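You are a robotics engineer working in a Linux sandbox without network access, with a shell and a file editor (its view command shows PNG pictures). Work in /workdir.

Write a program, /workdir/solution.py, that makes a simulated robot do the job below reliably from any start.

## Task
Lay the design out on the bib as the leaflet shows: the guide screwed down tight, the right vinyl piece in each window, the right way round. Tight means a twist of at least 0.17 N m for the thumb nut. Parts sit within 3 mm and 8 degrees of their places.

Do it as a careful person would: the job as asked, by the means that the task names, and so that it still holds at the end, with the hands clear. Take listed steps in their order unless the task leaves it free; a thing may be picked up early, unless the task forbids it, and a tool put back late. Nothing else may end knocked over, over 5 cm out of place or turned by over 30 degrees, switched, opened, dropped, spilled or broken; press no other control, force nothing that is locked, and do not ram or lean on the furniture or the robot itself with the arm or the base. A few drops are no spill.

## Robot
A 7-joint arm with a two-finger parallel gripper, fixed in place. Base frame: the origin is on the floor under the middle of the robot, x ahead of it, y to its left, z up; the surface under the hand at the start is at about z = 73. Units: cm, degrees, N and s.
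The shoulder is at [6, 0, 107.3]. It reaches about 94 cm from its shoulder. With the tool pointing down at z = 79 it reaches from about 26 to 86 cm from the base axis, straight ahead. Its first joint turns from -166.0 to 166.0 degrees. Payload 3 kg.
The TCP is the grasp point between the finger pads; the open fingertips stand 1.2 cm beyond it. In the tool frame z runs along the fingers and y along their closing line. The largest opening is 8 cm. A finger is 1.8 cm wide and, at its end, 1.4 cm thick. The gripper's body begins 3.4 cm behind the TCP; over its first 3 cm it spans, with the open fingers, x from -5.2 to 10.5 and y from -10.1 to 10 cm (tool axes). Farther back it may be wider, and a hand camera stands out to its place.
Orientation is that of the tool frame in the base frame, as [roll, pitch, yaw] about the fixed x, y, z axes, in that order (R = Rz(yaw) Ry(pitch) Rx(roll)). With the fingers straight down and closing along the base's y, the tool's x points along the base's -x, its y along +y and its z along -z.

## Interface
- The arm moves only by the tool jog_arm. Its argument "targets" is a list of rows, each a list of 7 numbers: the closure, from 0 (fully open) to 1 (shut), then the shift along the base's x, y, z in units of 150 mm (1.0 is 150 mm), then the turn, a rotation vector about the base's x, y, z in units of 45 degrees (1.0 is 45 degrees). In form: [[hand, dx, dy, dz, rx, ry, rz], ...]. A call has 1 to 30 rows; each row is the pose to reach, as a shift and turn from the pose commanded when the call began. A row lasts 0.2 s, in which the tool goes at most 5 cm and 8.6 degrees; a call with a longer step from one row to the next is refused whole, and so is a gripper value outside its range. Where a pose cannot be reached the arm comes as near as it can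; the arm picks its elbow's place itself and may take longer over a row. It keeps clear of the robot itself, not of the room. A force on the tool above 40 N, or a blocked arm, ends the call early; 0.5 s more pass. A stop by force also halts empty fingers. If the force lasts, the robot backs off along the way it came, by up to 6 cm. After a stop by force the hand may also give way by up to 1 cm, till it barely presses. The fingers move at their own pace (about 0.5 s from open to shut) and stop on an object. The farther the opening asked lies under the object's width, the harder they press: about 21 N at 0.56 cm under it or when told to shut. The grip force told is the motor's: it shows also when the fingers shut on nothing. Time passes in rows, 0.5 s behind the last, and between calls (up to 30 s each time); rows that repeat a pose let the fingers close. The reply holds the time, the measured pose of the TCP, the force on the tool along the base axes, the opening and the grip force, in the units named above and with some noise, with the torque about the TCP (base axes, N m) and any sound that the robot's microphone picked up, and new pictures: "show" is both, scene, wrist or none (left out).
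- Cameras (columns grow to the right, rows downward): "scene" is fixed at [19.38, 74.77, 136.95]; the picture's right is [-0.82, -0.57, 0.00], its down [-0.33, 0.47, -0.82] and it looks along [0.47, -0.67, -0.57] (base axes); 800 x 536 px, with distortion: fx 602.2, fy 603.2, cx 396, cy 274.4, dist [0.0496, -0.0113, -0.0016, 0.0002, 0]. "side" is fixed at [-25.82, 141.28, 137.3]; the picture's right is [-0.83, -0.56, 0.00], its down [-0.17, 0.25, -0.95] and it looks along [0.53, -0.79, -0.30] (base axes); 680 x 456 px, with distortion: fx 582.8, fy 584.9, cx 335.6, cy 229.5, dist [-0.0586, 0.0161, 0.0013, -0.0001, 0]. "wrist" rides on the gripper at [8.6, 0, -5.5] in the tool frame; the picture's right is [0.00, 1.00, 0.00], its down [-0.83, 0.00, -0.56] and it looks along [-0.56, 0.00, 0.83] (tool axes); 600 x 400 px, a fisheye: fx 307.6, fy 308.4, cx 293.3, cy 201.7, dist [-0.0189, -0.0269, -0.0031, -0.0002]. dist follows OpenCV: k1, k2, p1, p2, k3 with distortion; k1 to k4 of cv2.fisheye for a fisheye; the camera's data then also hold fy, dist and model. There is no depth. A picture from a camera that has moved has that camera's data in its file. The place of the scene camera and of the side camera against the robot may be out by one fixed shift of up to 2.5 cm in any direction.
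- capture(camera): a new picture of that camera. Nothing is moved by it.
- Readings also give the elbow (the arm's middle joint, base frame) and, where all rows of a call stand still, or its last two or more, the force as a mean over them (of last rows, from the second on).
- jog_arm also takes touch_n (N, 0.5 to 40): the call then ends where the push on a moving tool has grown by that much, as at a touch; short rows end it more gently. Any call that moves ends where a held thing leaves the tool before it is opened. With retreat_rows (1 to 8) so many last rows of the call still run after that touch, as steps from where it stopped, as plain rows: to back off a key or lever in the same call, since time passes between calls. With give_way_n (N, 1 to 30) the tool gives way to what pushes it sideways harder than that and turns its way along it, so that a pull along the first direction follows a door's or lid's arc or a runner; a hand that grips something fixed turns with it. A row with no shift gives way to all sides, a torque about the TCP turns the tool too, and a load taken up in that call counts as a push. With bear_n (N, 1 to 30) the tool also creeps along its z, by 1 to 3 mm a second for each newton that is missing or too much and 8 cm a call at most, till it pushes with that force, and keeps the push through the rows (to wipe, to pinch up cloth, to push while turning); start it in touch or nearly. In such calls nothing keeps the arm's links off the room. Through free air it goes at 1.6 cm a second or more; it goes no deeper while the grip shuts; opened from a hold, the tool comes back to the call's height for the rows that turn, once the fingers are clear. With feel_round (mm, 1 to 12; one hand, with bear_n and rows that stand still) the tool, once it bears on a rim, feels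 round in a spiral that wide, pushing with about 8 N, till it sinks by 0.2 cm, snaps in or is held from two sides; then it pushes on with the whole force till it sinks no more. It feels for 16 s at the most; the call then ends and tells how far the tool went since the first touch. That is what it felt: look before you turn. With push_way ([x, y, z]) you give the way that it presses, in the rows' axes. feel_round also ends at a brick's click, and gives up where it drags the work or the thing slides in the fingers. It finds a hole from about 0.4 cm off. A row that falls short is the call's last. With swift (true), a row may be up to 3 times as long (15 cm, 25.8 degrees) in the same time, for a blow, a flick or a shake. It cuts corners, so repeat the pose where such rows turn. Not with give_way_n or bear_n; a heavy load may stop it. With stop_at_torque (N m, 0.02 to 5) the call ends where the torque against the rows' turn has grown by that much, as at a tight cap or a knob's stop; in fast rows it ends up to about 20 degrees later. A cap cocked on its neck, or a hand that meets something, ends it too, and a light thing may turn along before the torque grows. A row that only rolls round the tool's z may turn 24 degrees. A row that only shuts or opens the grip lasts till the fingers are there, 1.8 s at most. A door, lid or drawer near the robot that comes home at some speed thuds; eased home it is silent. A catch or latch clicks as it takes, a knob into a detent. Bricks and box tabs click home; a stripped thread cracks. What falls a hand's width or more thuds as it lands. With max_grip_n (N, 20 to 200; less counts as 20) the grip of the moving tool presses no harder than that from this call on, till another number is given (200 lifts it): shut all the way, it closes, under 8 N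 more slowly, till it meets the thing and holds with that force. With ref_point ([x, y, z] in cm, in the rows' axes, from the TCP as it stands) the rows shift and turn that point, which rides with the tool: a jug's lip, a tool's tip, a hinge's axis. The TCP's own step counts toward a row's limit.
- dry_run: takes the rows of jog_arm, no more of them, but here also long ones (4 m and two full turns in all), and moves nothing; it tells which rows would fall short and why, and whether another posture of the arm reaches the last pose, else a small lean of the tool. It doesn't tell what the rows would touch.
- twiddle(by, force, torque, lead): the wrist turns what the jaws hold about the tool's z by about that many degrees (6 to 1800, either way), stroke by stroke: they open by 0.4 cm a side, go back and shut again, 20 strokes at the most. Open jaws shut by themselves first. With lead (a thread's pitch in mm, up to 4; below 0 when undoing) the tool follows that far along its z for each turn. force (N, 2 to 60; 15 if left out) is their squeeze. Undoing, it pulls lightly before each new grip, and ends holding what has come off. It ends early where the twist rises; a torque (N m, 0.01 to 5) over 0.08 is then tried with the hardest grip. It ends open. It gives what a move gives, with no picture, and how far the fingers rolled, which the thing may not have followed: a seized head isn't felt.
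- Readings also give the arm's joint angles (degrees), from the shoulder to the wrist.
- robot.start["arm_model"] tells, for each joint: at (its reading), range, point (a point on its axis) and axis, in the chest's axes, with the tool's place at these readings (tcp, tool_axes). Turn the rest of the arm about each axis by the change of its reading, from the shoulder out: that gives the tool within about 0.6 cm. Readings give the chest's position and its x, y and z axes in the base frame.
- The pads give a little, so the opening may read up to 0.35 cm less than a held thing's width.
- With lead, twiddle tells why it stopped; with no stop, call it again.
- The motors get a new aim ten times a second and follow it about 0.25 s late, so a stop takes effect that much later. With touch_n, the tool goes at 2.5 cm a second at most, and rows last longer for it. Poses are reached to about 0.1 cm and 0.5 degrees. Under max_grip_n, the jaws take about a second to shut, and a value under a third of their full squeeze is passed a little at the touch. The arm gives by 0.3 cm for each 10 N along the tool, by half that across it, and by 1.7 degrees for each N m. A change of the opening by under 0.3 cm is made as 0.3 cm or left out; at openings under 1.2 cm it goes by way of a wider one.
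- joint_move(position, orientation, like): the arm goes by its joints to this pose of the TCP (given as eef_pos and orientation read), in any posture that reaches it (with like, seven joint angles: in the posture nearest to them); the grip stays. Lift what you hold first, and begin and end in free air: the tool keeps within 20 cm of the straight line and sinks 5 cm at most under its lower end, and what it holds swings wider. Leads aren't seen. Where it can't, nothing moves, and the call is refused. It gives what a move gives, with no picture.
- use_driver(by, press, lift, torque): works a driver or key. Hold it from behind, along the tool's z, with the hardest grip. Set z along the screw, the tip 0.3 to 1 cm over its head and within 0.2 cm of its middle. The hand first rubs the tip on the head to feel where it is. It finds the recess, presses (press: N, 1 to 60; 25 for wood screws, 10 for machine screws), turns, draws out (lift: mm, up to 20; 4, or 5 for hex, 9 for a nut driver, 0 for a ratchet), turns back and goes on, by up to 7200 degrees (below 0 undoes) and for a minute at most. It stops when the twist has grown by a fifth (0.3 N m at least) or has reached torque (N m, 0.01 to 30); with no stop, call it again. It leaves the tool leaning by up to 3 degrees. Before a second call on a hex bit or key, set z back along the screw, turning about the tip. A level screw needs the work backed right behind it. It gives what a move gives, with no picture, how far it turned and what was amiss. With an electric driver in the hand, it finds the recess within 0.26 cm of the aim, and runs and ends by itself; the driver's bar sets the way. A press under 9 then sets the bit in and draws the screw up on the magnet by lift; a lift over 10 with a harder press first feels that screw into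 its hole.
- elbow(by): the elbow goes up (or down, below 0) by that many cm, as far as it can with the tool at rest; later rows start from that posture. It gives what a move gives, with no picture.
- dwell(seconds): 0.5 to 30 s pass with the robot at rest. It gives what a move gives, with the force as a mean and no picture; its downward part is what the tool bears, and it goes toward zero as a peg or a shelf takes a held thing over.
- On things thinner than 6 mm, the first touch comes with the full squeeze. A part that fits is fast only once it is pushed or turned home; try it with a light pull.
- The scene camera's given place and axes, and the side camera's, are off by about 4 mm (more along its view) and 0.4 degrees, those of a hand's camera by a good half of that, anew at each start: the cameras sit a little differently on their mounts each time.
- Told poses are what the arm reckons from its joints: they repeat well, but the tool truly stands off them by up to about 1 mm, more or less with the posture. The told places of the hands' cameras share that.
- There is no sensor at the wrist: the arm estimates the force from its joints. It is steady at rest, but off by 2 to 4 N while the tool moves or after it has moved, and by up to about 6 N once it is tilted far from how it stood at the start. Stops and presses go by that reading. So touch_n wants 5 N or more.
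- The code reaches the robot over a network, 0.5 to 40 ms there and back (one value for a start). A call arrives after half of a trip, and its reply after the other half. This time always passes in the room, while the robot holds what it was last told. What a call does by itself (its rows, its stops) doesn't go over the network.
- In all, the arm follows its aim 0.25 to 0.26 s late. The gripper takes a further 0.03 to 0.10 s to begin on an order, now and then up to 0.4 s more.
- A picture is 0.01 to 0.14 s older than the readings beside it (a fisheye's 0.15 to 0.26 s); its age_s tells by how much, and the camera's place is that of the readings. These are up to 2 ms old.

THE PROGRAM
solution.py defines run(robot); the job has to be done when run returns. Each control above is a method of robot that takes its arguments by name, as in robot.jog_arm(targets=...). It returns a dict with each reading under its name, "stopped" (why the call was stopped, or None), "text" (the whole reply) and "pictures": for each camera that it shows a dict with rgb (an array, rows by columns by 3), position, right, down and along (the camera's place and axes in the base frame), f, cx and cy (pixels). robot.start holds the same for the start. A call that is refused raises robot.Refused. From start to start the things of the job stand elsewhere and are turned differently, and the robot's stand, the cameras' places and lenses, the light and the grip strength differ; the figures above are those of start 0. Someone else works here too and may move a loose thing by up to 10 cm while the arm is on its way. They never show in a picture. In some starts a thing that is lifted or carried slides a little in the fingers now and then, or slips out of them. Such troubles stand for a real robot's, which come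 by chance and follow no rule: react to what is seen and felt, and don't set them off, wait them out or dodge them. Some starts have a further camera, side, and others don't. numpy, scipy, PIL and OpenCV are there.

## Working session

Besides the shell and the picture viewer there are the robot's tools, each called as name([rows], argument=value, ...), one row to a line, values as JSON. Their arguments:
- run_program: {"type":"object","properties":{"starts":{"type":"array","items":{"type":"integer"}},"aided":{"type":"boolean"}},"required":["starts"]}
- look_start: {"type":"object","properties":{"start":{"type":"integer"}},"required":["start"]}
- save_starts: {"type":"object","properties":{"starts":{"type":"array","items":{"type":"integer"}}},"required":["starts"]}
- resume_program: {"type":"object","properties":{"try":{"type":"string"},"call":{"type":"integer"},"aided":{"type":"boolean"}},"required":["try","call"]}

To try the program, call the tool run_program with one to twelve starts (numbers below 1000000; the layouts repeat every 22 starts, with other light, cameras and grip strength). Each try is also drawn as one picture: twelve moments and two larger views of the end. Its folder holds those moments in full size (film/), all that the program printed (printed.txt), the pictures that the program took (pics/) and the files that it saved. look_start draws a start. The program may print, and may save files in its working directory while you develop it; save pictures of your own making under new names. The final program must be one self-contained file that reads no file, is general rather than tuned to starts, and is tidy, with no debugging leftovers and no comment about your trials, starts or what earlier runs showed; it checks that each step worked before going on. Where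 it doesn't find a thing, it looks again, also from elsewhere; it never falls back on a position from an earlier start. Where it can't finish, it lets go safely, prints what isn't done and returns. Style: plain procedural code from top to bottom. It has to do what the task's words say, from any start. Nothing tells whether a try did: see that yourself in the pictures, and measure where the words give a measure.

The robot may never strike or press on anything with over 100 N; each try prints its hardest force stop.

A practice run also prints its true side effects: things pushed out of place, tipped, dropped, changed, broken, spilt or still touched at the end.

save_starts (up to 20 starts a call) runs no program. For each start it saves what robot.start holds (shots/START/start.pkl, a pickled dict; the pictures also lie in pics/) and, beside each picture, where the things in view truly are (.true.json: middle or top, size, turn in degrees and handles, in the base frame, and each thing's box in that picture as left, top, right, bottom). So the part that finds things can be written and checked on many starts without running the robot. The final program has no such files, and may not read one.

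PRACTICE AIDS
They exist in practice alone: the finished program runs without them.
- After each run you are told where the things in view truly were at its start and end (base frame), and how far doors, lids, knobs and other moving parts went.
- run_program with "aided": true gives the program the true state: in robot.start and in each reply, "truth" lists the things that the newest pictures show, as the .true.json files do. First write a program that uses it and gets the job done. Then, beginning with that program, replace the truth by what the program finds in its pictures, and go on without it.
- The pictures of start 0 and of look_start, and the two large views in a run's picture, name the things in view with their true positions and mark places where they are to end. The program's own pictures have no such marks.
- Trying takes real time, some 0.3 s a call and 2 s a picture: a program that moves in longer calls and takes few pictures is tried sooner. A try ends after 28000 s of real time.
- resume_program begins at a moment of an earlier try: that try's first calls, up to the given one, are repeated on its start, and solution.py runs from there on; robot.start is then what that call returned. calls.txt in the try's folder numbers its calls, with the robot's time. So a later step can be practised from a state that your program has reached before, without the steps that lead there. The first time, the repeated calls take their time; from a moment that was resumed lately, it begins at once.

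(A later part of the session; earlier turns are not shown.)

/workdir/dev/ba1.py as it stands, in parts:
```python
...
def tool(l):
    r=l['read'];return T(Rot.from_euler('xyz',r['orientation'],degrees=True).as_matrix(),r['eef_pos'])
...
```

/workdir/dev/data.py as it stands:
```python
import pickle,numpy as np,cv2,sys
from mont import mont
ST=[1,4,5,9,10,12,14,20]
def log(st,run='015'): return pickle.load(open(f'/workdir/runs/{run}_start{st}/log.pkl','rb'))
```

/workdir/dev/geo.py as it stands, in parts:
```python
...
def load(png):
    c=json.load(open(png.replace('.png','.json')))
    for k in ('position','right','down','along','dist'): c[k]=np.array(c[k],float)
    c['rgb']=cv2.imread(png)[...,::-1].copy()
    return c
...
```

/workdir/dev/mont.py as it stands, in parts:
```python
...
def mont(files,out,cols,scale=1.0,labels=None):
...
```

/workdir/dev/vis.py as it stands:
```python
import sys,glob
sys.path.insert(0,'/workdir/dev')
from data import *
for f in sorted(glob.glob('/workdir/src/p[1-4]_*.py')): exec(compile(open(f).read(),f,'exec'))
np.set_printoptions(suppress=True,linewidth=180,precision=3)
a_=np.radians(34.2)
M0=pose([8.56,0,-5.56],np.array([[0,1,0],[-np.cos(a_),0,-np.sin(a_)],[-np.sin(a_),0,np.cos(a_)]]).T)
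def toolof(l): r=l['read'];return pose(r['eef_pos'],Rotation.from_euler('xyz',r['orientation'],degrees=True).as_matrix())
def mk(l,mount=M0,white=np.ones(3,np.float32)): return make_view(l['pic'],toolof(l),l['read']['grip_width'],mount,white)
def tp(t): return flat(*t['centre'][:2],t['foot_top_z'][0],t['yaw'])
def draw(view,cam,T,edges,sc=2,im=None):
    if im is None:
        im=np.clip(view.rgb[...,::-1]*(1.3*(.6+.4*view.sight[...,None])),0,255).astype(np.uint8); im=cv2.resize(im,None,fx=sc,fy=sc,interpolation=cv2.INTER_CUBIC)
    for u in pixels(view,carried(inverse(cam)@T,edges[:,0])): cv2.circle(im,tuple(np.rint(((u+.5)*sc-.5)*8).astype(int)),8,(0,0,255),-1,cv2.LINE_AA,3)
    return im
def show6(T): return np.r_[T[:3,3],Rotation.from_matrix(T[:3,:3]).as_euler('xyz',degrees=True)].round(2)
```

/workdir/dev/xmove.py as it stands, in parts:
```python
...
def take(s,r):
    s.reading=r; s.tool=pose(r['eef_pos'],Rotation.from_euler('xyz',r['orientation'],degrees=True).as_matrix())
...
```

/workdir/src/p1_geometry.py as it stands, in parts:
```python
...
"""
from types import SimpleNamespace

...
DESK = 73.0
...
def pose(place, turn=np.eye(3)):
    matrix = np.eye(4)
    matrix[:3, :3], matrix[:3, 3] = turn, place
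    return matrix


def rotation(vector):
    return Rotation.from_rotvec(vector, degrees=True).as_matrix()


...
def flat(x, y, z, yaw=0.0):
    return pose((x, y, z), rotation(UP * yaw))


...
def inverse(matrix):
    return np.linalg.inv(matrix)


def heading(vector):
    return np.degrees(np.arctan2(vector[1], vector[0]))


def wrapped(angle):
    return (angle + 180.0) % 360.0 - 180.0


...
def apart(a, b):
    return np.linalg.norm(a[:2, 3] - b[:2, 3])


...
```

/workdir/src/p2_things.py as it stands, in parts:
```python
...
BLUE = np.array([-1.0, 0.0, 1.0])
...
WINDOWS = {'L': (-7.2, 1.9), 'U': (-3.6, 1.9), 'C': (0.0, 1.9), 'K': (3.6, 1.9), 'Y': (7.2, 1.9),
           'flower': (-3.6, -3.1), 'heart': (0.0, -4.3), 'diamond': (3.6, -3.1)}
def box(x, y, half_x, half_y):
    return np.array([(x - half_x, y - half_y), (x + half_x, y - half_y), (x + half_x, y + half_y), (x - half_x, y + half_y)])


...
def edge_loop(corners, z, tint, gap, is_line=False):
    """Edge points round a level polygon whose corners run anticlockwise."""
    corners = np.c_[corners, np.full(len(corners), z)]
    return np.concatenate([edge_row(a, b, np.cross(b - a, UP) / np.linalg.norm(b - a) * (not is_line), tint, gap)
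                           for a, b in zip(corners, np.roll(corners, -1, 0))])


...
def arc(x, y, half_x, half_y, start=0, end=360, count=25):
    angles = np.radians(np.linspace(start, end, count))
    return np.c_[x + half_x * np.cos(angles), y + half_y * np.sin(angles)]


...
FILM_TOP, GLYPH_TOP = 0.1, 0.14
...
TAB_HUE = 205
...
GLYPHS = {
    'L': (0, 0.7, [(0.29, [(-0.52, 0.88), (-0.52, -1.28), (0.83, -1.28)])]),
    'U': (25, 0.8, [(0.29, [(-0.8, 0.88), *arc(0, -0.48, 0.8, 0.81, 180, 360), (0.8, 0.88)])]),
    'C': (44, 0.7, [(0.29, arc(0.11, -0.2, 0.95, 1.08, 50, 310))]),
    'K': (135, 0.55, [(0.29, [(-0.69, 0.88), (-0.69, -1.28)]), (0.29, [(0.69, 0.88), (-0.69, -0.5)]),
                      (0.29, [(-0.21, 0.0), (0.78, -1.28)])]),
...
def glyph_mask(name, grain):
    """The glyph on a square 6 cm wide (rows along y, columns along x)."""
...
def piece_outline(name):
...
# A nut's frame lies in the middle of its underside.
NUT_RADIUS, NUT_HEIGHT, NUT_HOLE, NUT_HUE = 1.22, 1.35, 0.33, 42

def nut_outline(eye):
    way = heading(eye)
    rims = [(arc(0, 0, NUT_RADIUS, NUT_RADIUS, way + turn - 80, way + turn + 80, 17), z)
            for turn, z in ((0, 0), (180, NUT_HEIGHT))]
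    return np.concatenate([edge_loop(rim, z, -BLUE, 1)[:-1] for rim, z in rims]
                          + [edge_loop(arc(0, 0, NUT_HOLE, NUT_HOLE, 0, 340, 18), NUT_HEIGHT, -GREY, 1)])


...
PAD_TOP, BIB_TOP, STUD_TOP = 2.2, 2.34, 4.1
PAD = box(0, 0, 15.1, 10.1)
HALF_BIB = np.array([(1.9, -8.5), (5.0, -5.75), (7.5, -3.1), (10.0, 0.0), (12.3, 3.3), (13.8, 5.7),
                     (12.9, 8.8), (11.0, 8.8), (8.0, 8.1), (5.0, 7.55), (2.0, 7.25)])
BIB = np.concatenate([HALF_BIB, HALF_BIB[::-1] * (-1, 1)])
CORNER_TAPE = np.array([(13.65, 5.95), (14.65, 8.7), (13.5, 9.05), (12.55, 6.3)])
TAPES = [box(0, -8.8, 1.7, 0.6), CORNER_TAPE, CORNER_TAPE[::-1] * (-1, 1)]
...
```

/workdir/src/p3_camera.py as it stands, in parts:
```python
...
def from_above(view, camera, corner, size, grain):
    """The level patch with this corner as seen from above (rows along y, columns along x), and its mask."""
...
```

```bash
cd /workdir; python - <<'E'
p='src/p2_things.py';s=open(p).read()
s=s.replace("edge_loop(rim, z, -BLUE, 1)[:-1]","edge_loop(rim, z, -BLUE, 9)[:-1]").replace("((0, 0), (180, NUT_HEIGHT))","((0, NUT_HUB), (180, NUT_HEIGHT))")
s=s.replace("NUT_RADIUS, NUT_HEIGHT, NUT_HOLE, NUT_HUE = 1.22, 1.35, 0.33, 42","NUT_RADIUS, NUT_HUB, NUT_HEIGHT, NUT_HOLE, NUT_HUE = 1.225, 0.4, 1.4, 0.33, 42")
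s=s.replace("PAD = box(0, 0, 15.1, 10.1)","PAD = box(0, 0, 15.07, 10.14)")
s=s.replace("[(1.9, -8.5), (5.0, -5.75), (7.5, -3.1), (10.0, 0.0), (12.3, 3.3), (13.8, 5.7),\n                     (12.9, 8.8), (11.0, 8.8), (8.0, 8.1), (5.0, 7.55), (2.0, 7.25)]","[(1.95, -8.58), (3.6, -7.2), (5.05, -5.8), (7.5, -3.1), (10.0, 0.05), (12.25, 3.35), (13.75, 5.75),\n                     (12.9, 8.8), (11.0, 8.8), (8.0, 8.12), (5.0, 7.58), (1.5, 7.18)]")
s=s.replace("[(13.65, 5.95), (14.65, 8.7), (13.5, 9.05), (12.55, 6.3)]","[(13.64, 5.87), (14.66, 8.69), (13.53, 9.1), (12.51, 6.28)]")
open(p,'w').write(s)
E
cd dev; python t10.py
```

```text
9 [  60.94    3.05   73.05    0.     -0.   -171.44] [61.   3.1] -171 0.96 [array([-0.01,  0.  ,  0.01]), array([ 0.01, -0.  , -0.02])]
10 [ 68.14  11.06  73.06  -0.     0.   -88.17] [68.1 11.1] -88 0.98 [array([-0.01,  0.  , -0.04]), array([ 0.02, -0.  ,  0.03])]
12 [  61.73    0.3    73.01   -0.     -0.   -172.46] [61.8  0.2] -172 0.99 [array([-0.01, -0.02,  0.05]), array([ 0.01,  0.02, -0.06])]
18 [  59.45   -2.4    73.07    0.     -0.   -178.82] [59.4 -2.4] -179 0.96 [array([0.  , 0.01, 0.03]), array([-0.02, -0.01, -0.06])]
20 [ 73.41   0.64  73.04  -0.     0.   -88.68] [73.5  0.6] -89 0.97 [array([ 0.  ,  0.01, -0.01]), array([-0.  , -0.01,  0.01])]
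23 [ 70.9    9.8   73.07  -0.     0.   -87.04] [70.9  9.8] -87 0.97 [array([ 0.  , -0.01, -0.02]), array([-0.  ,  0.01,  0.02])]
(-14.4,-10.1)0.05 (-9.4,-10.1)0.01 (-4.5,-10.1)0.01 (0.5,-10.1)-0.00 (5.5,-10.1)0.00 (10.4,-10.1)0.01 (15.1,-9.4)0.00 (15.1,-4.5)0.00 (15.1,0.5)0.01 (15.1,5.5)0.01 (14.4,10.1)0.01 (9.4,10.1)-0.03 (4.5,10.1)-0.02 (-0.5,10.1)-0.01 (-5.5,10.1)-0.01 (-10.4,10.1)-0.01 (-15.1,9.4)-0.03 (-15.1,4.5)-0.02 (-15.1,-0.5)-0.02 (-15.1,-5.5)-0.03
(-0.2,-9.4)-0.00 (0.2,-9.4)-0.00 (0.6,-9.4)-0.00 (1.0,-9.4)-0.00 (1.4,-9.4)-0.01 (1.7,-9.2)-0.00 (1.7,-8.8)-0.01 (1.7,-8.4)-0.01 (1.4,-8.2)0.01 (1.0,-8.2)0.00 (0.6,-8.2)0.00 (0.2,-8.2)-0.00 (-0.2,-8.2)0.00 (13.7,6.1)-0.03 (13.9,6.5)-0.04 (14.0,6.9)-0.03 (14.2,7.3)-0.04 (14.3,7.7)-0.03 (14.4,8.0)-0.01 (14.6,8.4)0.01 (14.4,8.8)0.01 (14.1,8.9)0.01 (13.8,9.0)0.02 (13.4,8.8)0.00 (13.3,8.5)-0.00 (13.2,8.1)-0.01 (13.0,7.7)-0.01 (12.9,7.3)-0.00 (12.7,6.9)-0.01 (12.6,6.5)-0.01 (12.7,6.2)-0.02 (13.1,6.1)-0.02 (13.4,6.0)-0.01 (2.3,-8.3)-0.01 (2.8,-7.9)-0.00 (3.3,-7.5)0.02 (3.9,-6.9)0.01 (4.3,-6.5)-0.01 (4.8,-6.1)-0.01 (5.4,-5.5)-0.01 (5.8,-5.0)0.02 (6.3,-4.5)-0.01 (6.7,-4.0)0.01 (7.2,-3.5)-0.01 (7.8,-2.7)0.00 (8.3,-2.1)-0.01 (8.8,-1.5)0.00 (9.2,-0.9)-0.00 (9.7,-0.4)-0.00 (10.3,0.5)-0.01 (10.7,1.1)-0.02 (11.1,1.7)-0.03 (11.5,2.3)-0.00 (12.0,2.9)-0.01 (12.5,3.7)0.00 (12.3,8.8)-0.01 (11.6,8.8)-0.01 (10.5,8.7)-0.00 (9.8,8.5)-0.01 (9.2,8.4)0.00 (8.5,8.2)0.01 (7.5,8.0)0.01 (6.8,7.9)-0.01 (6.2,7.8)-0.00 (5.5,7.7)0.02 (4.4,7.5)0.01 (3.6,7.4)0.00 (2.9,7.3)0.01 (2.1,7.2)0.04 (1.0,7.2)0.04 (0.3,7.2)0.04
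[[-0.04 -0.03 -0.03  0.91 -0.13  0.02  0.06 -0.27 -1.61 -0.03  1.  ]
 [-0.01  0.03 -0.03  0.97 -0.15  0.01  0.07  0.31 -1.99  0.    1.  ]
 [ 0.06  0.02 -0.03  0.93 -0.18  0.    0.08  0.21 -0.96  0.    1.  ]
 [ 0.03  0.05 -0.06  0.95 -0.12  0.01  0.04 -0.23 -0.59 -0.    1.  ]
 [-0.06  0.05 -0.07  0.95 -0.14  0.02  0.07  0.06 -1.19  0.    1.  ]
 [-0.03  0.03 -0.08  0.97 -0.15  0.03  0.1  -0.34 -0.8  -0.    1.  ]
 [ 0.06 -0.02  0.03  0.91 -0.14  0.01  0.11  0.15 -1.62  0.01  1.  ]
 [ 0.03 -0.04  0.04  0.98 -0.19  0.01  0.13  0.21 -1.35  0.    1.  ]
 [-0.18  0.01 -0.06  0.98 -0.16  0.04  0.05 -0.45 -2.26 -0.01  0.98]
 [-0.08 -0.06 -0.06  0.97 -0.14  0.02  0.09 -0.34 -1.07 -0.    1.  ]
 [ 0.06 -0.01 -0.05  0.97 -0.12  0.    0.03 -0.25 -1.27 -0.    1.  ]
 [-0.01 -0.02  0.01  0.96 -0.14  0.01  0.09 -0.14 -0.81 -0.    1.  ]]
[-0.15 -0.02 -0.01 -0.01 -0.   -0.01 -0.01 -0.   -0.   -0.01 -0.   -0.   -0.    0.01 -0.02 -0.04  0.    0.   -0.    0.    0.    0.   -0.01 -0.01 -0.01 -0.01 -0.01 -0.01 -0.01
 -0.01 -0.01 -0.01 -0.05 -0.05 -0.04 -0.02  0.01  0.01  0.01  0.01  0.02  0.02  0.02  0.01  0.01  0.01  0.01 -0.01 -0.03 -0.04]
[-0.    0.   -0.01 -0.01 -0.01 -0.01 -0.02 -0.01 -0.01 -0.02 -0.02 -0.01 -0.02 -0.   -0.02 -0.01 -0.    0.    0.01  0.01  0.01  0.01  0.01  0.01  0.01  0.01  0.01  0.01  0.02
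  0.01  0.   -0.   -0.01 -0.02 -0.01 -0.01 -0.    0.    0.    0.01  0.01  0.01  0.01  0.    0.01  0.01 -0.    0.   -0.01  0.01]
```

```bash
cd /workdir; python - <<'E'
p='src/p2_things.py';s=open(p).read()
s=s.replace("= 1.225, 0.4, 1.4, 0.33, 42","= 1.21, 0.37, 1.36, 0.33, 42")
open(p,'w').write(s)
E
cat > src/p4_finders.py <<'E'


# ---------------------------------------------------------------- finding things in a picture

def painted(polygons, half, grain):
    """A square mask round the origin with the polygons filled."""
    mask = np.zeros((2 * round(half / grain) + 1,) * 2, np.uint8)
    for polygon in polygons:
        cv2.fillPoly(mask, [np.rint((polygon / grain + len(mask) // 2) * 16).astype(np.int32)], 1, shift=4)
    return mask > 0


def contrast(inside, outside):
    """Weights that give a picture's mean over one mask less its mean over the other."""
    return inside / inside.sum() - outside / outside.sum()


def blueness(rgb, middle, width):
    return np.tanh((rgb @ BLUE / (rgb.sum(2) + 10) - middle) / width) / 2


def likeness(rgb, hue, saturation):
    hsv = cv2.cvtColor(rgb, cv2.COLOR_RGB2HSV)
    return np.exp(-(wrapped(hsv[..., 0] - hue) / 14) ** 2) * np.clip(2 * hsv[..., 1] / saturation - 0.5, 0, 1)


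def guide_look(grain=0.3):
    windows = painted([box(x, y, 1.45, 1.85) for x, y in WINDOWS.values()], 15.5, grain)
    plate, ground = (painted([box(0, 0.1, 11.55 + more, 7.65 + more)], 15.5, grain) for more in (0, 1))
    return SimpleNamespace(outline=guide_outline, top=0.0, grain=grain, turn=4, least=0.3,
                           layers=lambda rgb: [blueness(rgb, -0.06, 0.05)],
                           pattern=[(contrast(windows, plate & ~windows) + contrast(ground & ~plate, plate & ~windows)) / 2])


def jig_look(grain=0.3):
    pad, bib, tapes, base = (painted(polygons, 20, grain) for polygons in ([PAD], [BIB], TAPES, [box(0, 0, 15.6, 10.6)]))
    return SimpleNamespace(outline=jig_outline, top=PAD_TOP, grain=grain, turn=4, least=0.3,
                           layers=lambda rgb: [blueness(rgb, 0.01, 0.04)],
                           pattern=[0.7 * contrast(pad & ~bib, bib & ~tapes) + 0.3 * contrast(tapes, base & ~pad)])


def nut_look(grain=0.12):
    hole, top, side, ground = (painted([arc(0, 0, radius, radius)], 2.8, grain) for radius in (0.4, 1.1, 1.7, 2.6))
    return SimpleNamespace(outline=nut_outline, top=NUT_HEIGHT, grain=grain, turn=360, least=0.3,
                           layers=lambda rgb: [likeness(rgb, NUT_HUE, 1.2)],
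                           pattern=[contrast(top & ~hole, ground & ~side)])


def piece_look(name, grain=0.12):
    size = 2 * round(3 / grain) + 1
    glyph = cv2.resize(glyph_mask(name, 0.01).astype(np.float32), (size, size), interpolation=cv2.INTER_AREA)
    film, foot, far_end = (painted([box(0, y, *half)], 3, grain) for y, half in
                           ((-0.4, (1.9, 1.9)), (1.54, (0.85, 0.22)), (-2.0, (1.5, 0.4))))
    return SimpleNamespace(outline=piece_outline(name), top=GLYPH_TOP, grain=grain, turn=10, least=0.3,
                           layers=lambda rgb: [likeness(rgb, *GLYPHS[name][:2]), likeness(rgb, TAB_HUE, 0.6)],
                           pattern=[0.75 * contrast(glyph, film * (1 - glyph)), 0.25 * contrast(foot, far_end)])


LOOKS = {'guide': guide_look(), 'jig': jig_look(), 'nut': nut_look(), **{name: piece_look(name) for name in GLYPHS}}


def matches(name, view, camera, z, middle, radius):
    """Places round middle, at height z, where a picture looks like the thing, as (score, pose), the best first."""
    look = LOOKS[name]
    size = len(look.pattern[0])
    half = round(radius / look.grain) * look.grain
    corner = np.r_[middle[:2] - half, z]
    border = size // 2 * look.grain
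    rgb, sight = from_above(view, camera, corner + (-border, -border, look.top), (2 * (half + border),) * 2, look.grain)
    layers = [(layer * sight).astype(np.float32) for layer in look.layers(rgb)]
    scores = []
    for yaw in range(0, 360, look.turn):
        turn = cv2.getRotationMatrix2D((size // 2, size // 2), -yaw, 1)
        scores.append(sum(cv2.matchTemplate(layer, cv2.warpAffine(part.astype(np.float32), turn, (size, size)), cv2.TM_CCORR)
                          for layer, part in zip(layers, look.pattern)))
    yaws, best = np.argmax(scores, 0) * look.turn, np.max(scores, 0)
    found = []
    while best.max() > look.least and len(found) < 3:
        row, column = np.unravel_index(best.argmax(), best.shape)
        found.append((best.max(), flat(*corner + np.array([column, row, 0]) * look.grain, yaws[row, column])))
        cv2.circle(best, (int(column), int(row)), size // 2, 0, -1)
    return found


def find_leaflet(shots, grain=0.3):
    """The leaning plane on which neighbouring pictures agree best, with the stretch along y that the leaflet can take."""
    def mean(image):
        return cv2.blur(image, (11, 11))
    start = min(camera[1, 3] for _, camera in shots) - 10
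    size = (16, max(camera[1, 3] for _, camera in shots) + 10 - start)
    trials = []
    for x in np.arange(68, 100, 0.3):
        plane, details = pose((x, 0, DESK), rotation((0, LEAFLET_LEAN - 90, 0))), []
        for view, camera in shots:
            rgb, sight = from_above(view, inverse(plane) @ camera, np.array([2, start, 0]), size, grain)
            grey = np.log(rgb.mean(2) + 10)
            details.append((cv2.GaussianBlur(grey, (0, 0), 1) - mean(grey)) * cv2.erode(sight, np.ones((11, 11))))
        agree = sum(mean(a * b) > 0.35 * (mean(a * a) + mean(b * b)) + 0.002 for a, b in combinations(details, 2))
        trials.append(((agree > 0).sum(), x, start + grain * np.nonzero(agree)[0]))
    count, x, ys = max(trials, key=lambda trial: trial[0])
    return count * grain ** 2, x, np.percentile(ys, [1, 99]), sorted([(t[0] * grain ** 2) for t in trials if abs(t[1] - x) > 2])[-1]
E
sed -i 's/^from types import SimpleNamespace/from itertools import combinations, product\nfrom types import SimpleNamespace/' src/p1_geometry.py
cat >> src/p2_things.py <<'E'


LEAFLET_WIDTH, LEAFLET_LEAN = 42.0, 27.5
E
cd dev; cat > t11.py <<'E'
from vis import *
import time
MM,W=pickle.load(open('mounts16.pkl','rb'));M15=pickle.load(open('mounts.pkl','rb'));_,W15=pickle.load(open('poses.pkl','rb'))
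SETS=[('016',st,MM[st],W[st]) for st in MM]+[('015',st,M15[st],W15[st]) for st in (1,4,5,14)]
if __name__=='__main__':
  for run,st,M,w in SETS:
    L=[l for l in log(st,run) if l['tag']=='scan']
    sh=[(v,v.tool@M0) for v in (mk(l,M0,w) for l in L)]
    tr={(t['name'],*t['centre'][:2]):t for l in L for t in l['truth']}.values()
    ly=[t for t in tr if 'transfer' in t['name']][0]['centre'][1]+32.5
    t0=time.time();print(st,'leaflet',find_leaflet(sh[4:]),ly-21,ly+21,round(time.time()-t0,1))
    for name,key,z in (('guide','placement',73.9),('jig','pressing',73)):
        t0=time.time();R=[]
        T=tp([t for t in tr if key in t['name']][0])
        for v,cam in sh:
            for sc,P in matches(name,v,cam,z,cam[:3,3]+(15,0,0),20): R.append((round(float(sc),2),round(apart(P,T),1),round(wrapped(heading(P[:3,0])-heading(T[:3,0])))))
        print('   ',name,[(a,float(b),c) for a,b,c in sorted(R)[::-1][:7]],round(time.time()-t0,1))
E
python t11.py
```

```text
9 leaflet (np.float64(322.92), np.float64(86.59999999999982), array([-30.68,  50.02]), np.float64(214.29)) -16.5 25.5 0.7
    guide [(0.56, 0.3, 2)] 0.3
    jig [(0.59, 0.4, -1), (0.52, 0.5, -1), (0.39, 0.4, -1), (0.38, 0.4, -1), (0.32, 42.5, 171)] 1.4
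10 leaflet (np.float64(193.76999999999998), np.float64(87.19999999999982), array([-20.783,  38.617]), np.float64(70.74)) -11.5 30.5 0.7
    guide [(0.6, 0.4, 0), (0.38, 1.6, 0)] 0.3
    jig [(0.68, 0.1, 0), (0.66, 0.2, 0), (0.42, 0.2, 0), (0.36, 0.3, 0), (0.34, 35.9, -96), (0.33, 35.9, -92)] 1.5
12 leaflet (np.float64(289.8), np.float64(86.89999999999982), array([-30.4,  39.8]), np.float64(145.44)) -21.5 20.5 0.7
    guide [(0.52, 0.5, 0), (0.43, 0.7, 0), (0.35, 0.7, 0)] 0.3
    jig [(0.64, 0.4, 0), (0.51, 0.6, 0), (0.35, 29.9, 172), (0.34, 29.6, 172), (0.32, 31.1, 172)] 1.4
18 leaflet (np.float64(300.96), np.float64(86.89999999999982), array([-30.374,  45.826]), np.float64(182.51999999999998)) -21.5 20.5 0.8
    guide [(0.54, 0.2, 2), (0.46, 0.2, 2), (0.37, 0.2, 2), (0.32, 0.2, 2)] 0.3
    jig [(0.58, 0.1, -1), (0.57, 0.3, -1), (0.34, 33.1, 175), (0.33, 34.5, 171), (0.32, 32.9, 179)] 1.5
20 leaflet (np.float64(312.65999999999997), np.float64(86.89999999999982), array([-30.067,  45.833]), np.float64(141.39)) -21.5 20.5 0.8
    guide [(0.59, 0.3, -1), (0.56, 0.2, -1), (0.43, 0.3, -1), (0.39, 0.3, -1)] 0.3
    jig [(0.67, 0.2, 1), (0.36, 30.9, 89), (0.35, 31.3, 89), (0.34, 30.7, 89), (0.31, 6.9, -91)] 1.4
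23 leaflet (np.float64(253.53), np.float64(86.89999999999982), array([-28.01,  46.99]), np.float64(159.48)) -11.5 30.5 0.7
    guide [(0.52, 0.1, 2), (0.45, 0.1, -2)] 0.3
    jig [(0.61, 0.2, -1), (0.59, 0.2, -1), (0.34, 36.4, 83), (0.32, 36.4, 83), (0.3, 30.4, 87)] 1.4
1 leaflet (np.float64(128.07), np.float64(86.89999999999982), array([-9.738, 22.962]), np.float64(101.42999999999999)) -11.5 30.5 0.6
    guide [(0.53, 0.0, 2), (0.46, 0.2, 2)] 0.3
    jig [(0.59, 0.2, -1), (0.58, 0.2, -1), (0.32, 36.2, 83), (0.32, 36.0, 87)] 1.4
4 leaflet (np.float64(124.83), np.float64(86.29999999999983), array([-2.514, 38.286]), np.float64(87.21)) -1.5 40.5 0.6
    guide [(0.52, 0.4, 0), (0.38, 0.3, 0)] 0.3
    jig [(0.63, 0.7, -1), (0.5, 0.5, -1), (0.34, 36.5, 7), (0.33, 31.4, 7)] 1.4
5 leaflet (np.float64(163.79999999999998), np.float64(86.89999999999982), array([-21.724,  18.476]), np.float64(113.49)) -21.5 20.5 0.6
    guide [(0.53, 0.3, 1), (0.51, 0.2, 1)] 0.3
    jig [(0.68, 0.1, 0), (0.63, 0.1, 0), (0.35, 39.8, 160), (0.35, 34.0, 160), (0.33, 39.2, -20), (0.31, 39.6, 160)] 1.4
14 leaflet (np.float64(131.49), np.float64(86.89999999999982), array([-12.4 ,  18.02]), np.float64(116.91)) -16.5 25.5 0.6
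    guide [(0.52, 0.3, -1), (0.43, 0.2, -1), (0.38, 0.2, 3)] 0.3
    jig [(0.65, 0.3, 0), (0.6, 0.2, 0), (0.31, 43.5, 8), (0.3, 42.9, -168)] 1.4
```

```bash
cd /workdir; python - <<'E'
p='src/p4_finders.py';s=open(p).read()
s=s.replace("details.append((cv2.GaussianBlur(grey, (0, 0), 1) - mean(grey)) * cv2.erode(sight, np.ones((11, 11))))","details.append(gaussian_filter1d(cv2.blur(grey, (3, 1)), 1.2, 0, order=1) * cv2.erode(sight, np.ones((7, 3))))")
s=s.replace("+ 0.002 for","+ 0.0003 for").replace("start + grain * np.nonzero(agree)[0]))","start + grain * np.nonzero(agree)[0], agree, details))").replace("count, x, ys = max(trials, key=lambda trial: trial[0])","count, x, ys, *DBG[:] = max(trials, key=lambda trial: trial[0])")
open(p,'w').write(s)
E
cd dev; cat > t12.py <<'E'
from t11 import *
DBG=[];ims=[]
for run,st,M,w in SETS:
    L=[l for l in log(st,run) if l['tag']=='scan']
    sh=[(v,v.tool@M0) for v in (mk(l,M0,w) for l in L)]
    tr={(t['name'],*t['centre'][:2]):t for l in L for t in l['truth']}.values()
    ly=[t for t in tr if 'transfer' in t['name']][0]['centre'][1]+32.5
    r=find_leaflet(sh[4:]);print(st,'leaflet',round(r[0]),round(r[1],1),r[2]-ly,round(r[3]))
    if len(ims)<6: ims.append(np.vstack([(DBG[0].T*120).clip(0,255)]+[(128+d.T*900).clip(0,255) for d in DBG[1]]).astype(np.uint8))
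mont(ims,'a.png',3,1.6)
E
python t12.py
```

```text
Traceback (most recent call last):
  File "/workdir/dev/t12.py", line 8, in <module>
    r=find_leaflet(sh[4:]);print(st,'leaflet',round(r[0]),round(r[1],1),r[2]-ly,round(r[3]))
  File "/workdir/src/p4_finders.py", line 100, in find_leaflet
    count, x, ys, *DBG[:] = max(trials, key=lambda trial: trial[0])
                   ^^^
NameError: name 'DBG' is not defined
```

View /workdir/dev/a.png

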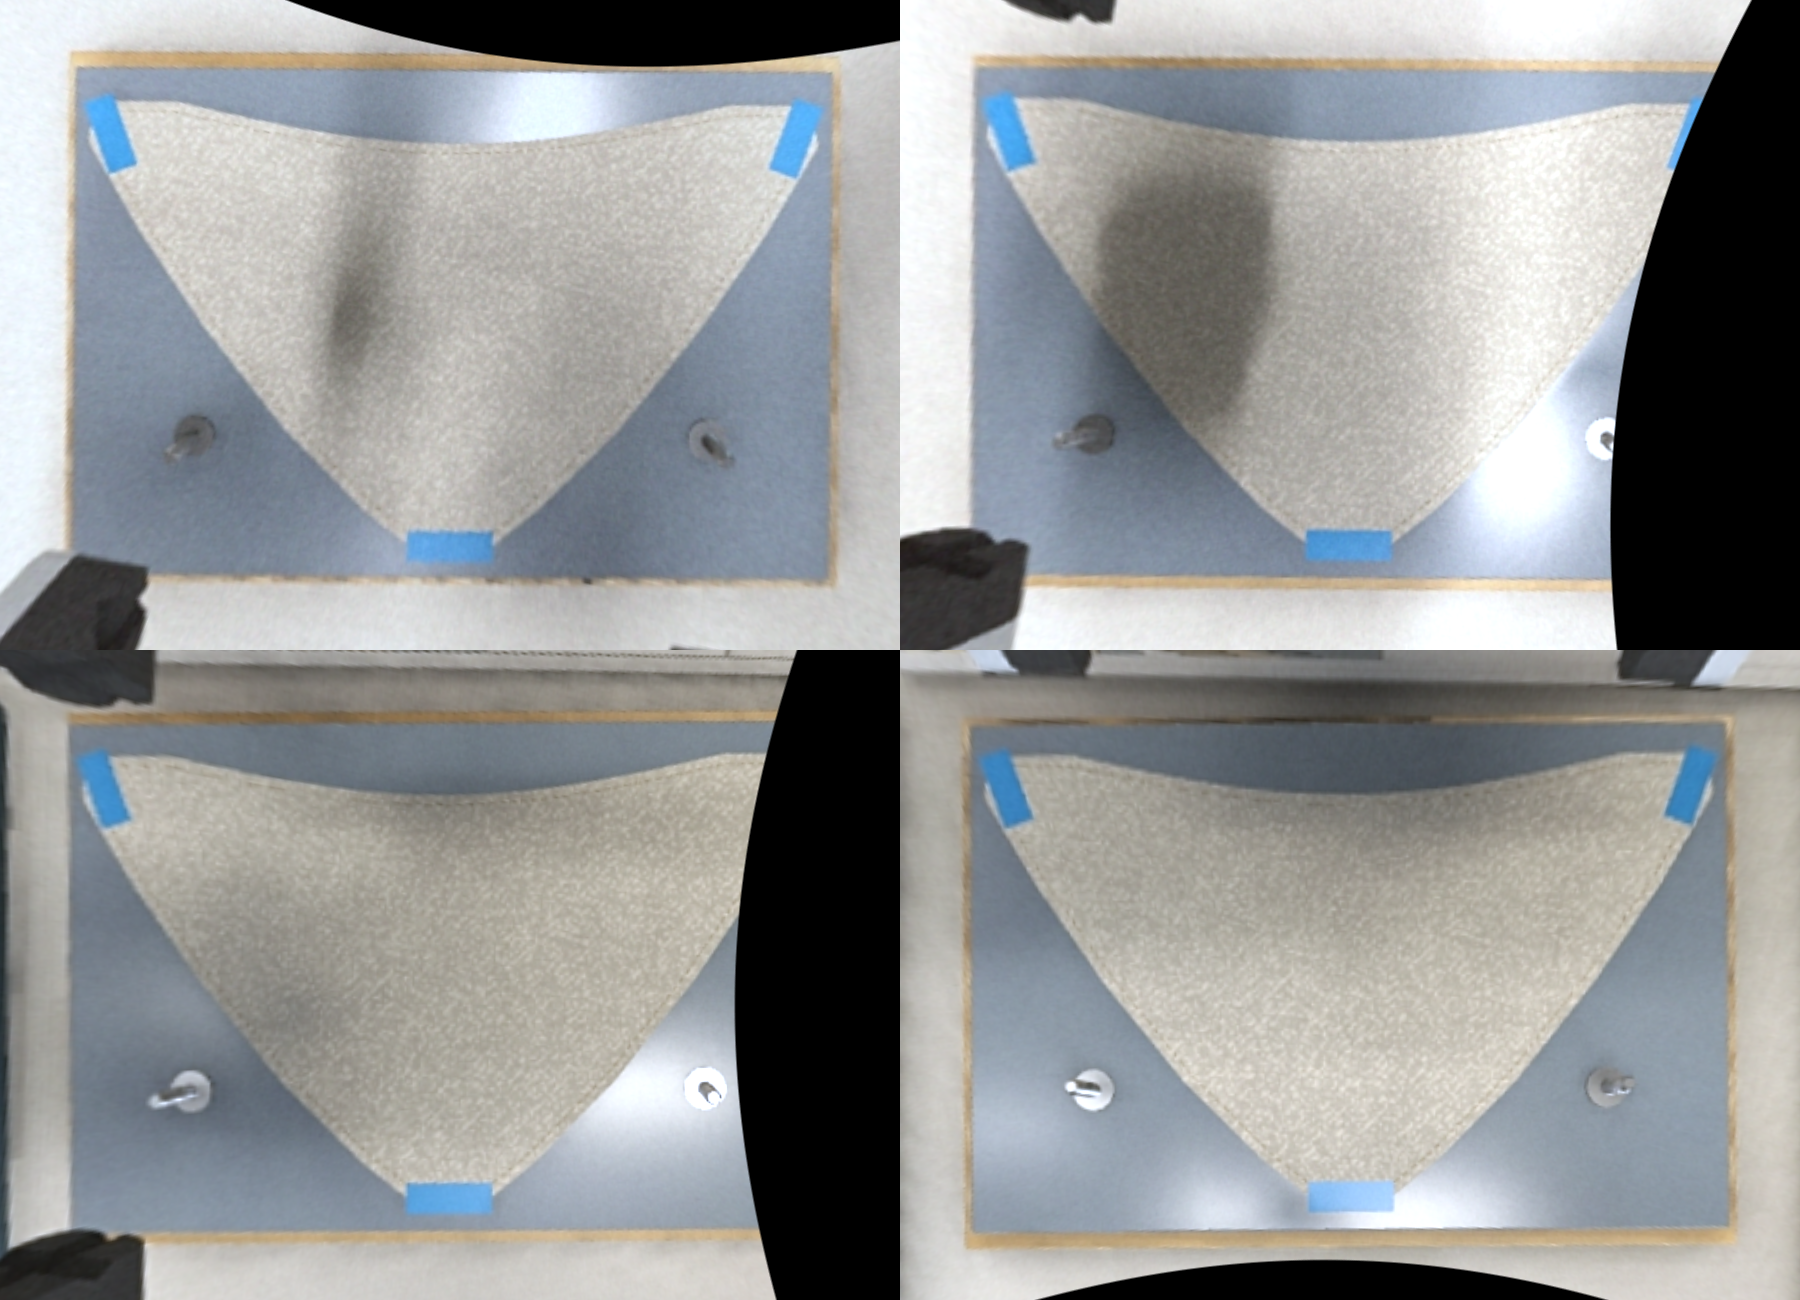

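```bash
cd /workdir/dev; sed -i 's/^DBG=\[\];/import vis;DBG=vis.DBG=[];/' t12.py; python t12.py
```

```text
9 leaflet 233 86.9 [-22.58   17.059] 21
10 leaflet 161 87.2 [-20.983  10.868] 10
12 leaflet 259 86.9 [-22.4  22. ] 16
18 leaflet 274 86.9 [-22.374  22.026] 14
20 leaflet 265 86.9 [-21.767  21.901] 19
23 leaflet 166 86.9 [-21.01  18.29] 13
1 leaflet 121 86.6 [-21.038   2.962] 10
4 leaflet 142 86.3 [-21.777  19.686] 20
5 leaflet 197 86.9 [-21.824  18.976] 15
14 leaflet 143 86.9 [-19.942   8.642] 11
```

View /workdir/dev/a.png

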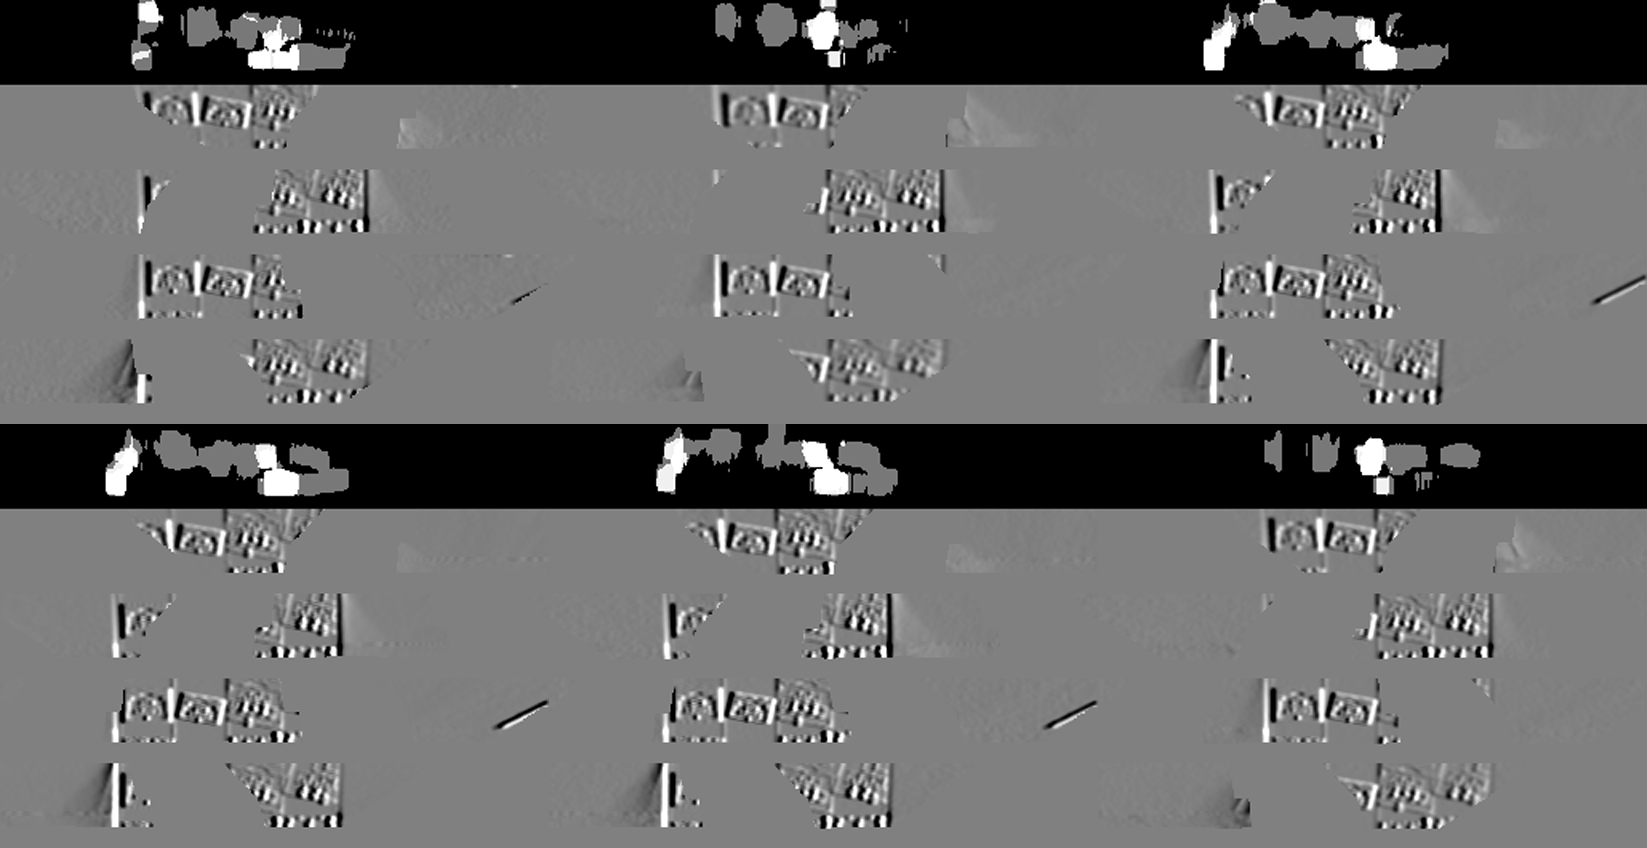

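```bash
cd /workdir; python - <<'E'
p='src/p4_finders.py';s=open(p).read()
s=s[:s.index("def find_leaflet")]+'''def find_leaflet(shots, grain=0.3):
    """The middle of the leaflet's foot line, from the leaning plane on which the pictures' print agrees best."""
    def mean(image):
        return cv2.blur(image, (11, 11))
    ys = [camera[1, 3] for _, camera in shots]
    corner, size = np.array([2, min(ys) - 15, 0]), (16, max(ys) - min(ys) + 30)
    trials = []
    for x in np.arange(68, 100, 0.2):
        plane, details = pose((x, 0, DESK), LEAFLET_TURN), []
        for view, camera in shots:
            rgb, sight = from_above(view, inverse(plane) @ camera, corner, size, grain)
            grey = cv2.blur(np.log(rgb.mean(2) + 10), (3, 1))
            details.append(gaussian_filter1d(grey, 1.2, 0, order=1) * cv2.erode(sight, np.ones((7, 3))))
        agree = [mean(a * b) > 0.35 * (mean(a * a) + mean(b * b)) + 0.0003 for a, b in combinations(details, 2)]
        trials.append((np.any(agree, 0).sum() * grain ** 2, x, (np.abs(details).max(0) > 0.02).mean(1)))
    area, x, busy = max(trials, key=lambda trial: trial[0])
    y = corner[1] + grain * np.argmax(np.convolve(busy, np.ones(round((LEAFLET_WIDTH + 1) / grain)), 'same'))
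    return pose((x, y, DESK), LEAFLET_TURN) if area > 45 else None
'''
open(p,'w').write(s)
p='src/p2_things.py';s=open(p).read()
s=s.replace("LEAFLET_WIDTH, LEAFLET_LEAN = 42.0, 27.5","# The leaflet's frame lies on its foot line, with x up its leaning face and z out of it.\nLEAFLET_WIDTH, LEAFLET_LENGTH, LEAFLET_TURN = 42.0, 30.0, rotation((0, -62.5, 0))")
open(p,'w').write(s)
E
cd dev; cat > t12.py <<'E'
from t11 import *
for run,st,M,w in SETS:
    L=[l for l in log(st,run) if l['tag']=='scan']
    tr=list({(t['name'],*t['centre'][:2]):t for l in L for t in l['truth']}.values())
    ly=[t for t in tr if 'transfer' in t['name']][0]['centre'][1]+32.5
    sh=[(v,v.tool@M) for v in (mk(l,M,w) for l in L)]
    F=find_leaflet(sh[4:]);print(st,'leaflet',F[:2,3]-(0,ly))
    t0=time.time()
    for name in ['nut',*GLYPHS]:
        R=[]
        for v,cam in sh:
            for sc,P in matches(name,v,cam,73.4,cam[:3,3]+(12,0,0),21):
                t=min([t for t in tr if 'nut' in t['name'] or 'vinyl' in t['name']],key=lambda t:apart(tp(t),P));T=tp(t)
                R.append((round(float(sc),2),'%s%.0f,%.0f'%(t['name'].split()[1][:4] if apart(P,T)<1.5 else '???',P[0,3],P[1,3])+('' if name=='nut' else '/%d'%wrapped(heading(P[:3,0])-heading(T[:3,0])))))
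        print('   ',name,' '.join('%.2f:%s'%r for r in sorted(R)[::-1][:5]))
    print(round(time.time()-t0,1))
E
python t12.py
```

```text
9 leaflet [87.    -5.102]
    nut 0.72:nut62,22 0.65:nut79,34 0.62:nut62,22
    L 0.53:lett80,-24/0
    U 0.69:lett60,-19/0 0.55:lett60,-19/0 0.39:lett60,-19/0 0.36:ring67,-35/-5 0.32:lett60,-19/0
    C 0.60:lett73,-38/-3 0.55:nut63,22/83 0.52:nut81,34/100 0.51:nut63,22/83 0.31:???60,13/23
    K 0.55:lett49,-28/-2
    Y 0.76:lett79,-31/5 0.35:???84,-37/-11 0.32:???68,-35/-25 0.31:???62,-28/-172 0.31:???60,13/83
    flower 0.61:flow82,-37/-2
    heart 0.74:hear73,-25/1 0.66:hear73,-25/-9
    diamond 0.70:diam66,-29/3 0.64:diam66,-29/3
    ring 0.68:lett60,-19/0 0.63:lett60,-19/0 0.61:ring67,-35/-5 0.47:ring67,-35/-5 0.44:lett60,-19/0
7.8
10 leaflet [87.     0.399]
    nut 0.69:nut74,35 0.67:nut59,34 0.65:nut74,35 0.64:nut59,34 0.62:nut59,34
    L 0.47:lett79,-14/4 0.43:lett79,-14/-6
    U 0.66:lett40,-14/-4 0.51:lett40,-14/-4 0.33:ring67,-30/-5
    C 0.58:nut59,33/-156 0.56:nut59,34/24 0.54:nut75,35/-158 0.54:nut60,34/144 0.52:nut75,34/122
    K 0.54:lett50,-12/4 0.51:lett50,-13/4 0.50:lett50,-12/4 0.47:lett50,-13/-6
    Y 0.77:lett66,-23/4 0.76:lett67,-23/4 0.71:lett67,-23/4 0.34:???68,-30/-5 0.33:???60,10/-166
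    flower 0.59:flow80,-19/11 0.56:flow80,-19/1
    heart 0.67:hear73,-19/-9 0.60:hear73,-20/1
    diamond 0.67:diam72,-28/2
    ring 0.72:lett40,-14/-4 0.63:lett40,-14/6 0.54:ring67,-30/-5 0.31:ring67,-30/-5
7.5
12 leaflet [87.     0.167]
    nut 0.75:nut68,24 0.72:nut81,22 0.67:nut68,23
    L 0.60:lett79,-32/-6
    U 0.60:lett58,-26/3 0.60:lett57,-26/3 0.43:lett57,-26/-7 0.34:ring67,-40/-5
    C 0.57:nut82,22/-118 0.55:nut69,24/153 0.49:lett73,-42/-2 0.41:nut68,24/-27 0.30:???49,-11/23
    K 0.61:lett49,-33/-6
    Y 0.78:lett65,-35/-4 0.73:lett65,-35/-4 0.36:flow82,-40/11 0.35:star61,-33/-2 0.35:???68,-40/-35
    flower 0.55:flow81,-39/1
    heart 0.74:hear68,-27/5 0.47:hear68,-27/5 0.40:hear68,-26/-15
    diamond 0.56:diam81,-25/-9
    ring 0.68:lett58,-26/3 0.66:lett58,-26/3 0.58:ring66,-40/-5 0.51:lett57,-26/13 0.36:ring67,-40/-5
7.5
18 leaflet [87.    -0.125]
    nut 0.68:nut83,24 0.64:nut58,22
    L 0.59:lett80,-27/8
    U 0.68:lett49,-28/1 0.38:ring67,-40/-5 0.31:ring67,-40/4
    C 0.59:lett74,-43/0 0.56:nut84,24/-36 0.55:nut59,22/144 0.39:nut58,22/74 0.31:???60,7/64
    K 0.57:lett60,-27/-3 0.54:lett60,-27/-3
    Y 0.77:lett84,-40/-1 0.34:flow66,-35/-24 0.32:star60,-33/8 0.32:???68,-40/-25
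    flower 0.64:flow66,-35/5 0.50:flow66,-34/5
    heart 0.77:hear70,-28/3
    diamond 0.76:diam74,-36/-10
    ring 0.68:lett49,-28/1 0.65:ring67,-40/-5 0.50:ring67,-40/4
7.5
20 leaflet [86.8   -0.089]
    nut 0.74:nut67,24 0.71:nut78,24 0.65:nut67,24
    L 0.74:lett78,-22/-3 0.73:lett78,-22/-3
    U 0.68:lett60,-27/5 0.64:lett60,-28/5 0.44:ring67,-40/-5 0.40:ring66,-40/-5 0.31:???81,15/173
    C 0.65:lett78,-41/-3 0.55:nut79,24/-117 0.55:nut68,25/31 0.45:nut68,24/-99 0.35:???82,15/-157
    K 0.66:lett40,-26/0 0.61:lett40,-25/0
    Y 0.72:lett68,-33/-3 0.58:lett68,-33/7 0.30:???62,-33/-172
    flower 0.77:flow84,-31/-3
    heart 0.75:hear65,-27/2 0.74:hear65,-27/2 0.39:hear65,-26/-118
    diamond 0.73:diam75,-31/-1
    ring 0.68:ring66,-40/-5 0.65:lett60,-28/5 0.63:ring66,-40/-5 0.61:lett60,-28/5 0.30:???81,15/-177
7.3
23 leaflet [87.     0.101]
    nut 0.67:nut74,34 0.63:nut74,34 0.62:nut61,33 0.56:nut61,33 0.56:nut61,33
    L 0.64:lett75,-33/-5
    U 0.64:lett50,-10/-3 0.34:ring67,-30/-5
    C 0.57:nut61,32/-138 0.55:nut61,33/42 0.55:lett72,-22/5 0.54:nut75,34/-148 0.52:nut75,33/132
    K 0.56:lett42,-12/-3 0.47:lett42,-12/-3
    Y 0.75:lett76,-13/-3 0.71:lett76,-14/-3 0.37:flow79,-20/13 0.34:???68,-30/-5 0.30:???62,9/87
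    flower 0.57:flow78,-20/-7 0.45:flow78,-20/-7
    heart 0.74:hear67,-14/7 0.64:hear68,-14/-13 0.43:hear68,-13/27
    diamond 0.72:diam83,-30/-1
    ring 0.70:lett50,-10/-3 0.58:ring67,-30/-5 0.40:ring67,-30/-5
7.4
1 leaflet [86.8    0.068]
    nut 0.68:nut74,34 0.64:nut61,33 0.63:nut74,34 0.57:nut61,33 0.56:nut61,33
    L 0.61:lett75,-33/-5
    U 0.63:lett50,-10/-3 0.30:ring67,-30/4
    C 0.59:nut61,32/-138 0.55:nut75,34/-148 0.54:nut61,33/-178 0.53:nut62,33/162 0.51:nut75,33/122
    K 0.56:lett42,-12/-3 0.42:lett42,-12/-3
    Y 0.72:lett76,-13/-3 0.66:lett76,-14/-3 0.37:flow79,-20/23 0.33:???68,-30/-5 0.30:???62,10/122
    flower 0.55:flow78,-20/-7
    heart 0.69:hear68,-14/7 0.55:hear68,-13/-13 0.39:hear68,-13/27
    diamond 0.65:diam83,-30/-1
    ring 0.69:lett49,-10/-3 0.53:ring66,-30/-5 0.33:ring67,-30/-5
7.3
4 leaflet [86.8    0.084]
    nut 0.69:nut75,43 0.66:nut75,43 0.64:nut63,42 0.62:nut62,42 0.59:nut62,42
    L 0.56:lett81,-16/-4
    U 0.67:lett59,-19/3 0.60:lett59,-19/3 0.57:lett59,-19/3 0.34:lett59,-19/3 0.32:ring67,-20/-5
    C 0.58:nut75,43/0 0.58:lett73,-24/5 0.56:nut63,43/122 0.55:nut76,42/160 0.55:???64,41/12
    K 0.53:lett59,-4/0 0.52:lett59,-4/0
    Y 0.79:lett67,-13/4 0.78:lett66,-13/4 0.77:lett66,-13/4 0.33:star61,-13/-11 0.33:ring68,-20/25
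    flower 0.62:flow80,-4/4
    heart 0.79:hear68,-7/-3 0.61:hear68,-7/-3
    diamond 0.72:diam79,-22/-1 0.31:diam79,-22/-11
    ring 0.70:lett59,-19/3 0.70:lett59,-19/3 0.61:lett59,-19/3 0.56:ring66,-20/-5 0.53:ring66,-20/4
7.1
5 leaflet [86.8    0.095]
    nut 0.68:nut60,29 0.67:nut80,28 0.66:nut60,29 0.64:nut60,29
    L 0.67:lett75,-23/-6 0.63:lett75,-23/4
    U 0.62:lett51,-35/0 0.40:ring67,-40/-5 0.35:ring67,-40/4
    C 0.62:lett77,-41/5 0.56:nut62,29/2 0.55:nut81,28/-62 0.53:nut61,29/-118 0.48:nut61,29/92
    K 0.72:lett41,-35/1
    Y 0.67:lett83,-38/-6 0.34:flow83,-25/13 0.31:???62,-33/-172 0.30:???68,-25/-10
    flower 0.61:flow84,-26/-7
    heart 0.83:hear66,-26/0 0.82:hear66,-26/0 0.78:hear67,-26/0
    diamond 0.79:diam70,-35/-2
    ring 0.68:ring66,-40/-5 0.64:lett51,-35/0 0.55:ring67,-40/-5 0.31:lett51,-35/0 0.30:???52,-13/20
7.1
14 leaflet [86.8   -3.634]
    nut 0.74:nut74,30 0.70:nut55,22 0.69:nut74,30
    L 0.64:lett79,-22/-5
    U 0.62:lett49,-32/-7 0.36:ring67,-35/-5 0.33:lett49,-32/-7
    C 0.56:nut75,31/-147 0.55:nut56,22/118 0.54:nut75,29/133 0.49:lett76,-38/1 0.31:???46,10/118
    K 0.59:lett49,-21/-3 0.53:lett50,-21/7 0.49:lett50,-21/-3 0.44:lett50,-21/-3
    Y 0.81:lett66,-28/4 0.80:lett66,-28/4 0.37:flow83,-36/7 0.34:???68,-35/-5 0.33:???57,-8/-143
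    flower 0.49:flow83,-36/-3
    heart 0.74:hear69,-18/-1 0.69:hear69,-18/-1
    diamond 0.73:diam74,-28/-3
    ring 0.64:lett49,-32/-7 0.61:ring66,-35/-5 0.44:ring67,-35/4 0.40:lett49,-32/3 0.30:???46,12/118
7.1
```

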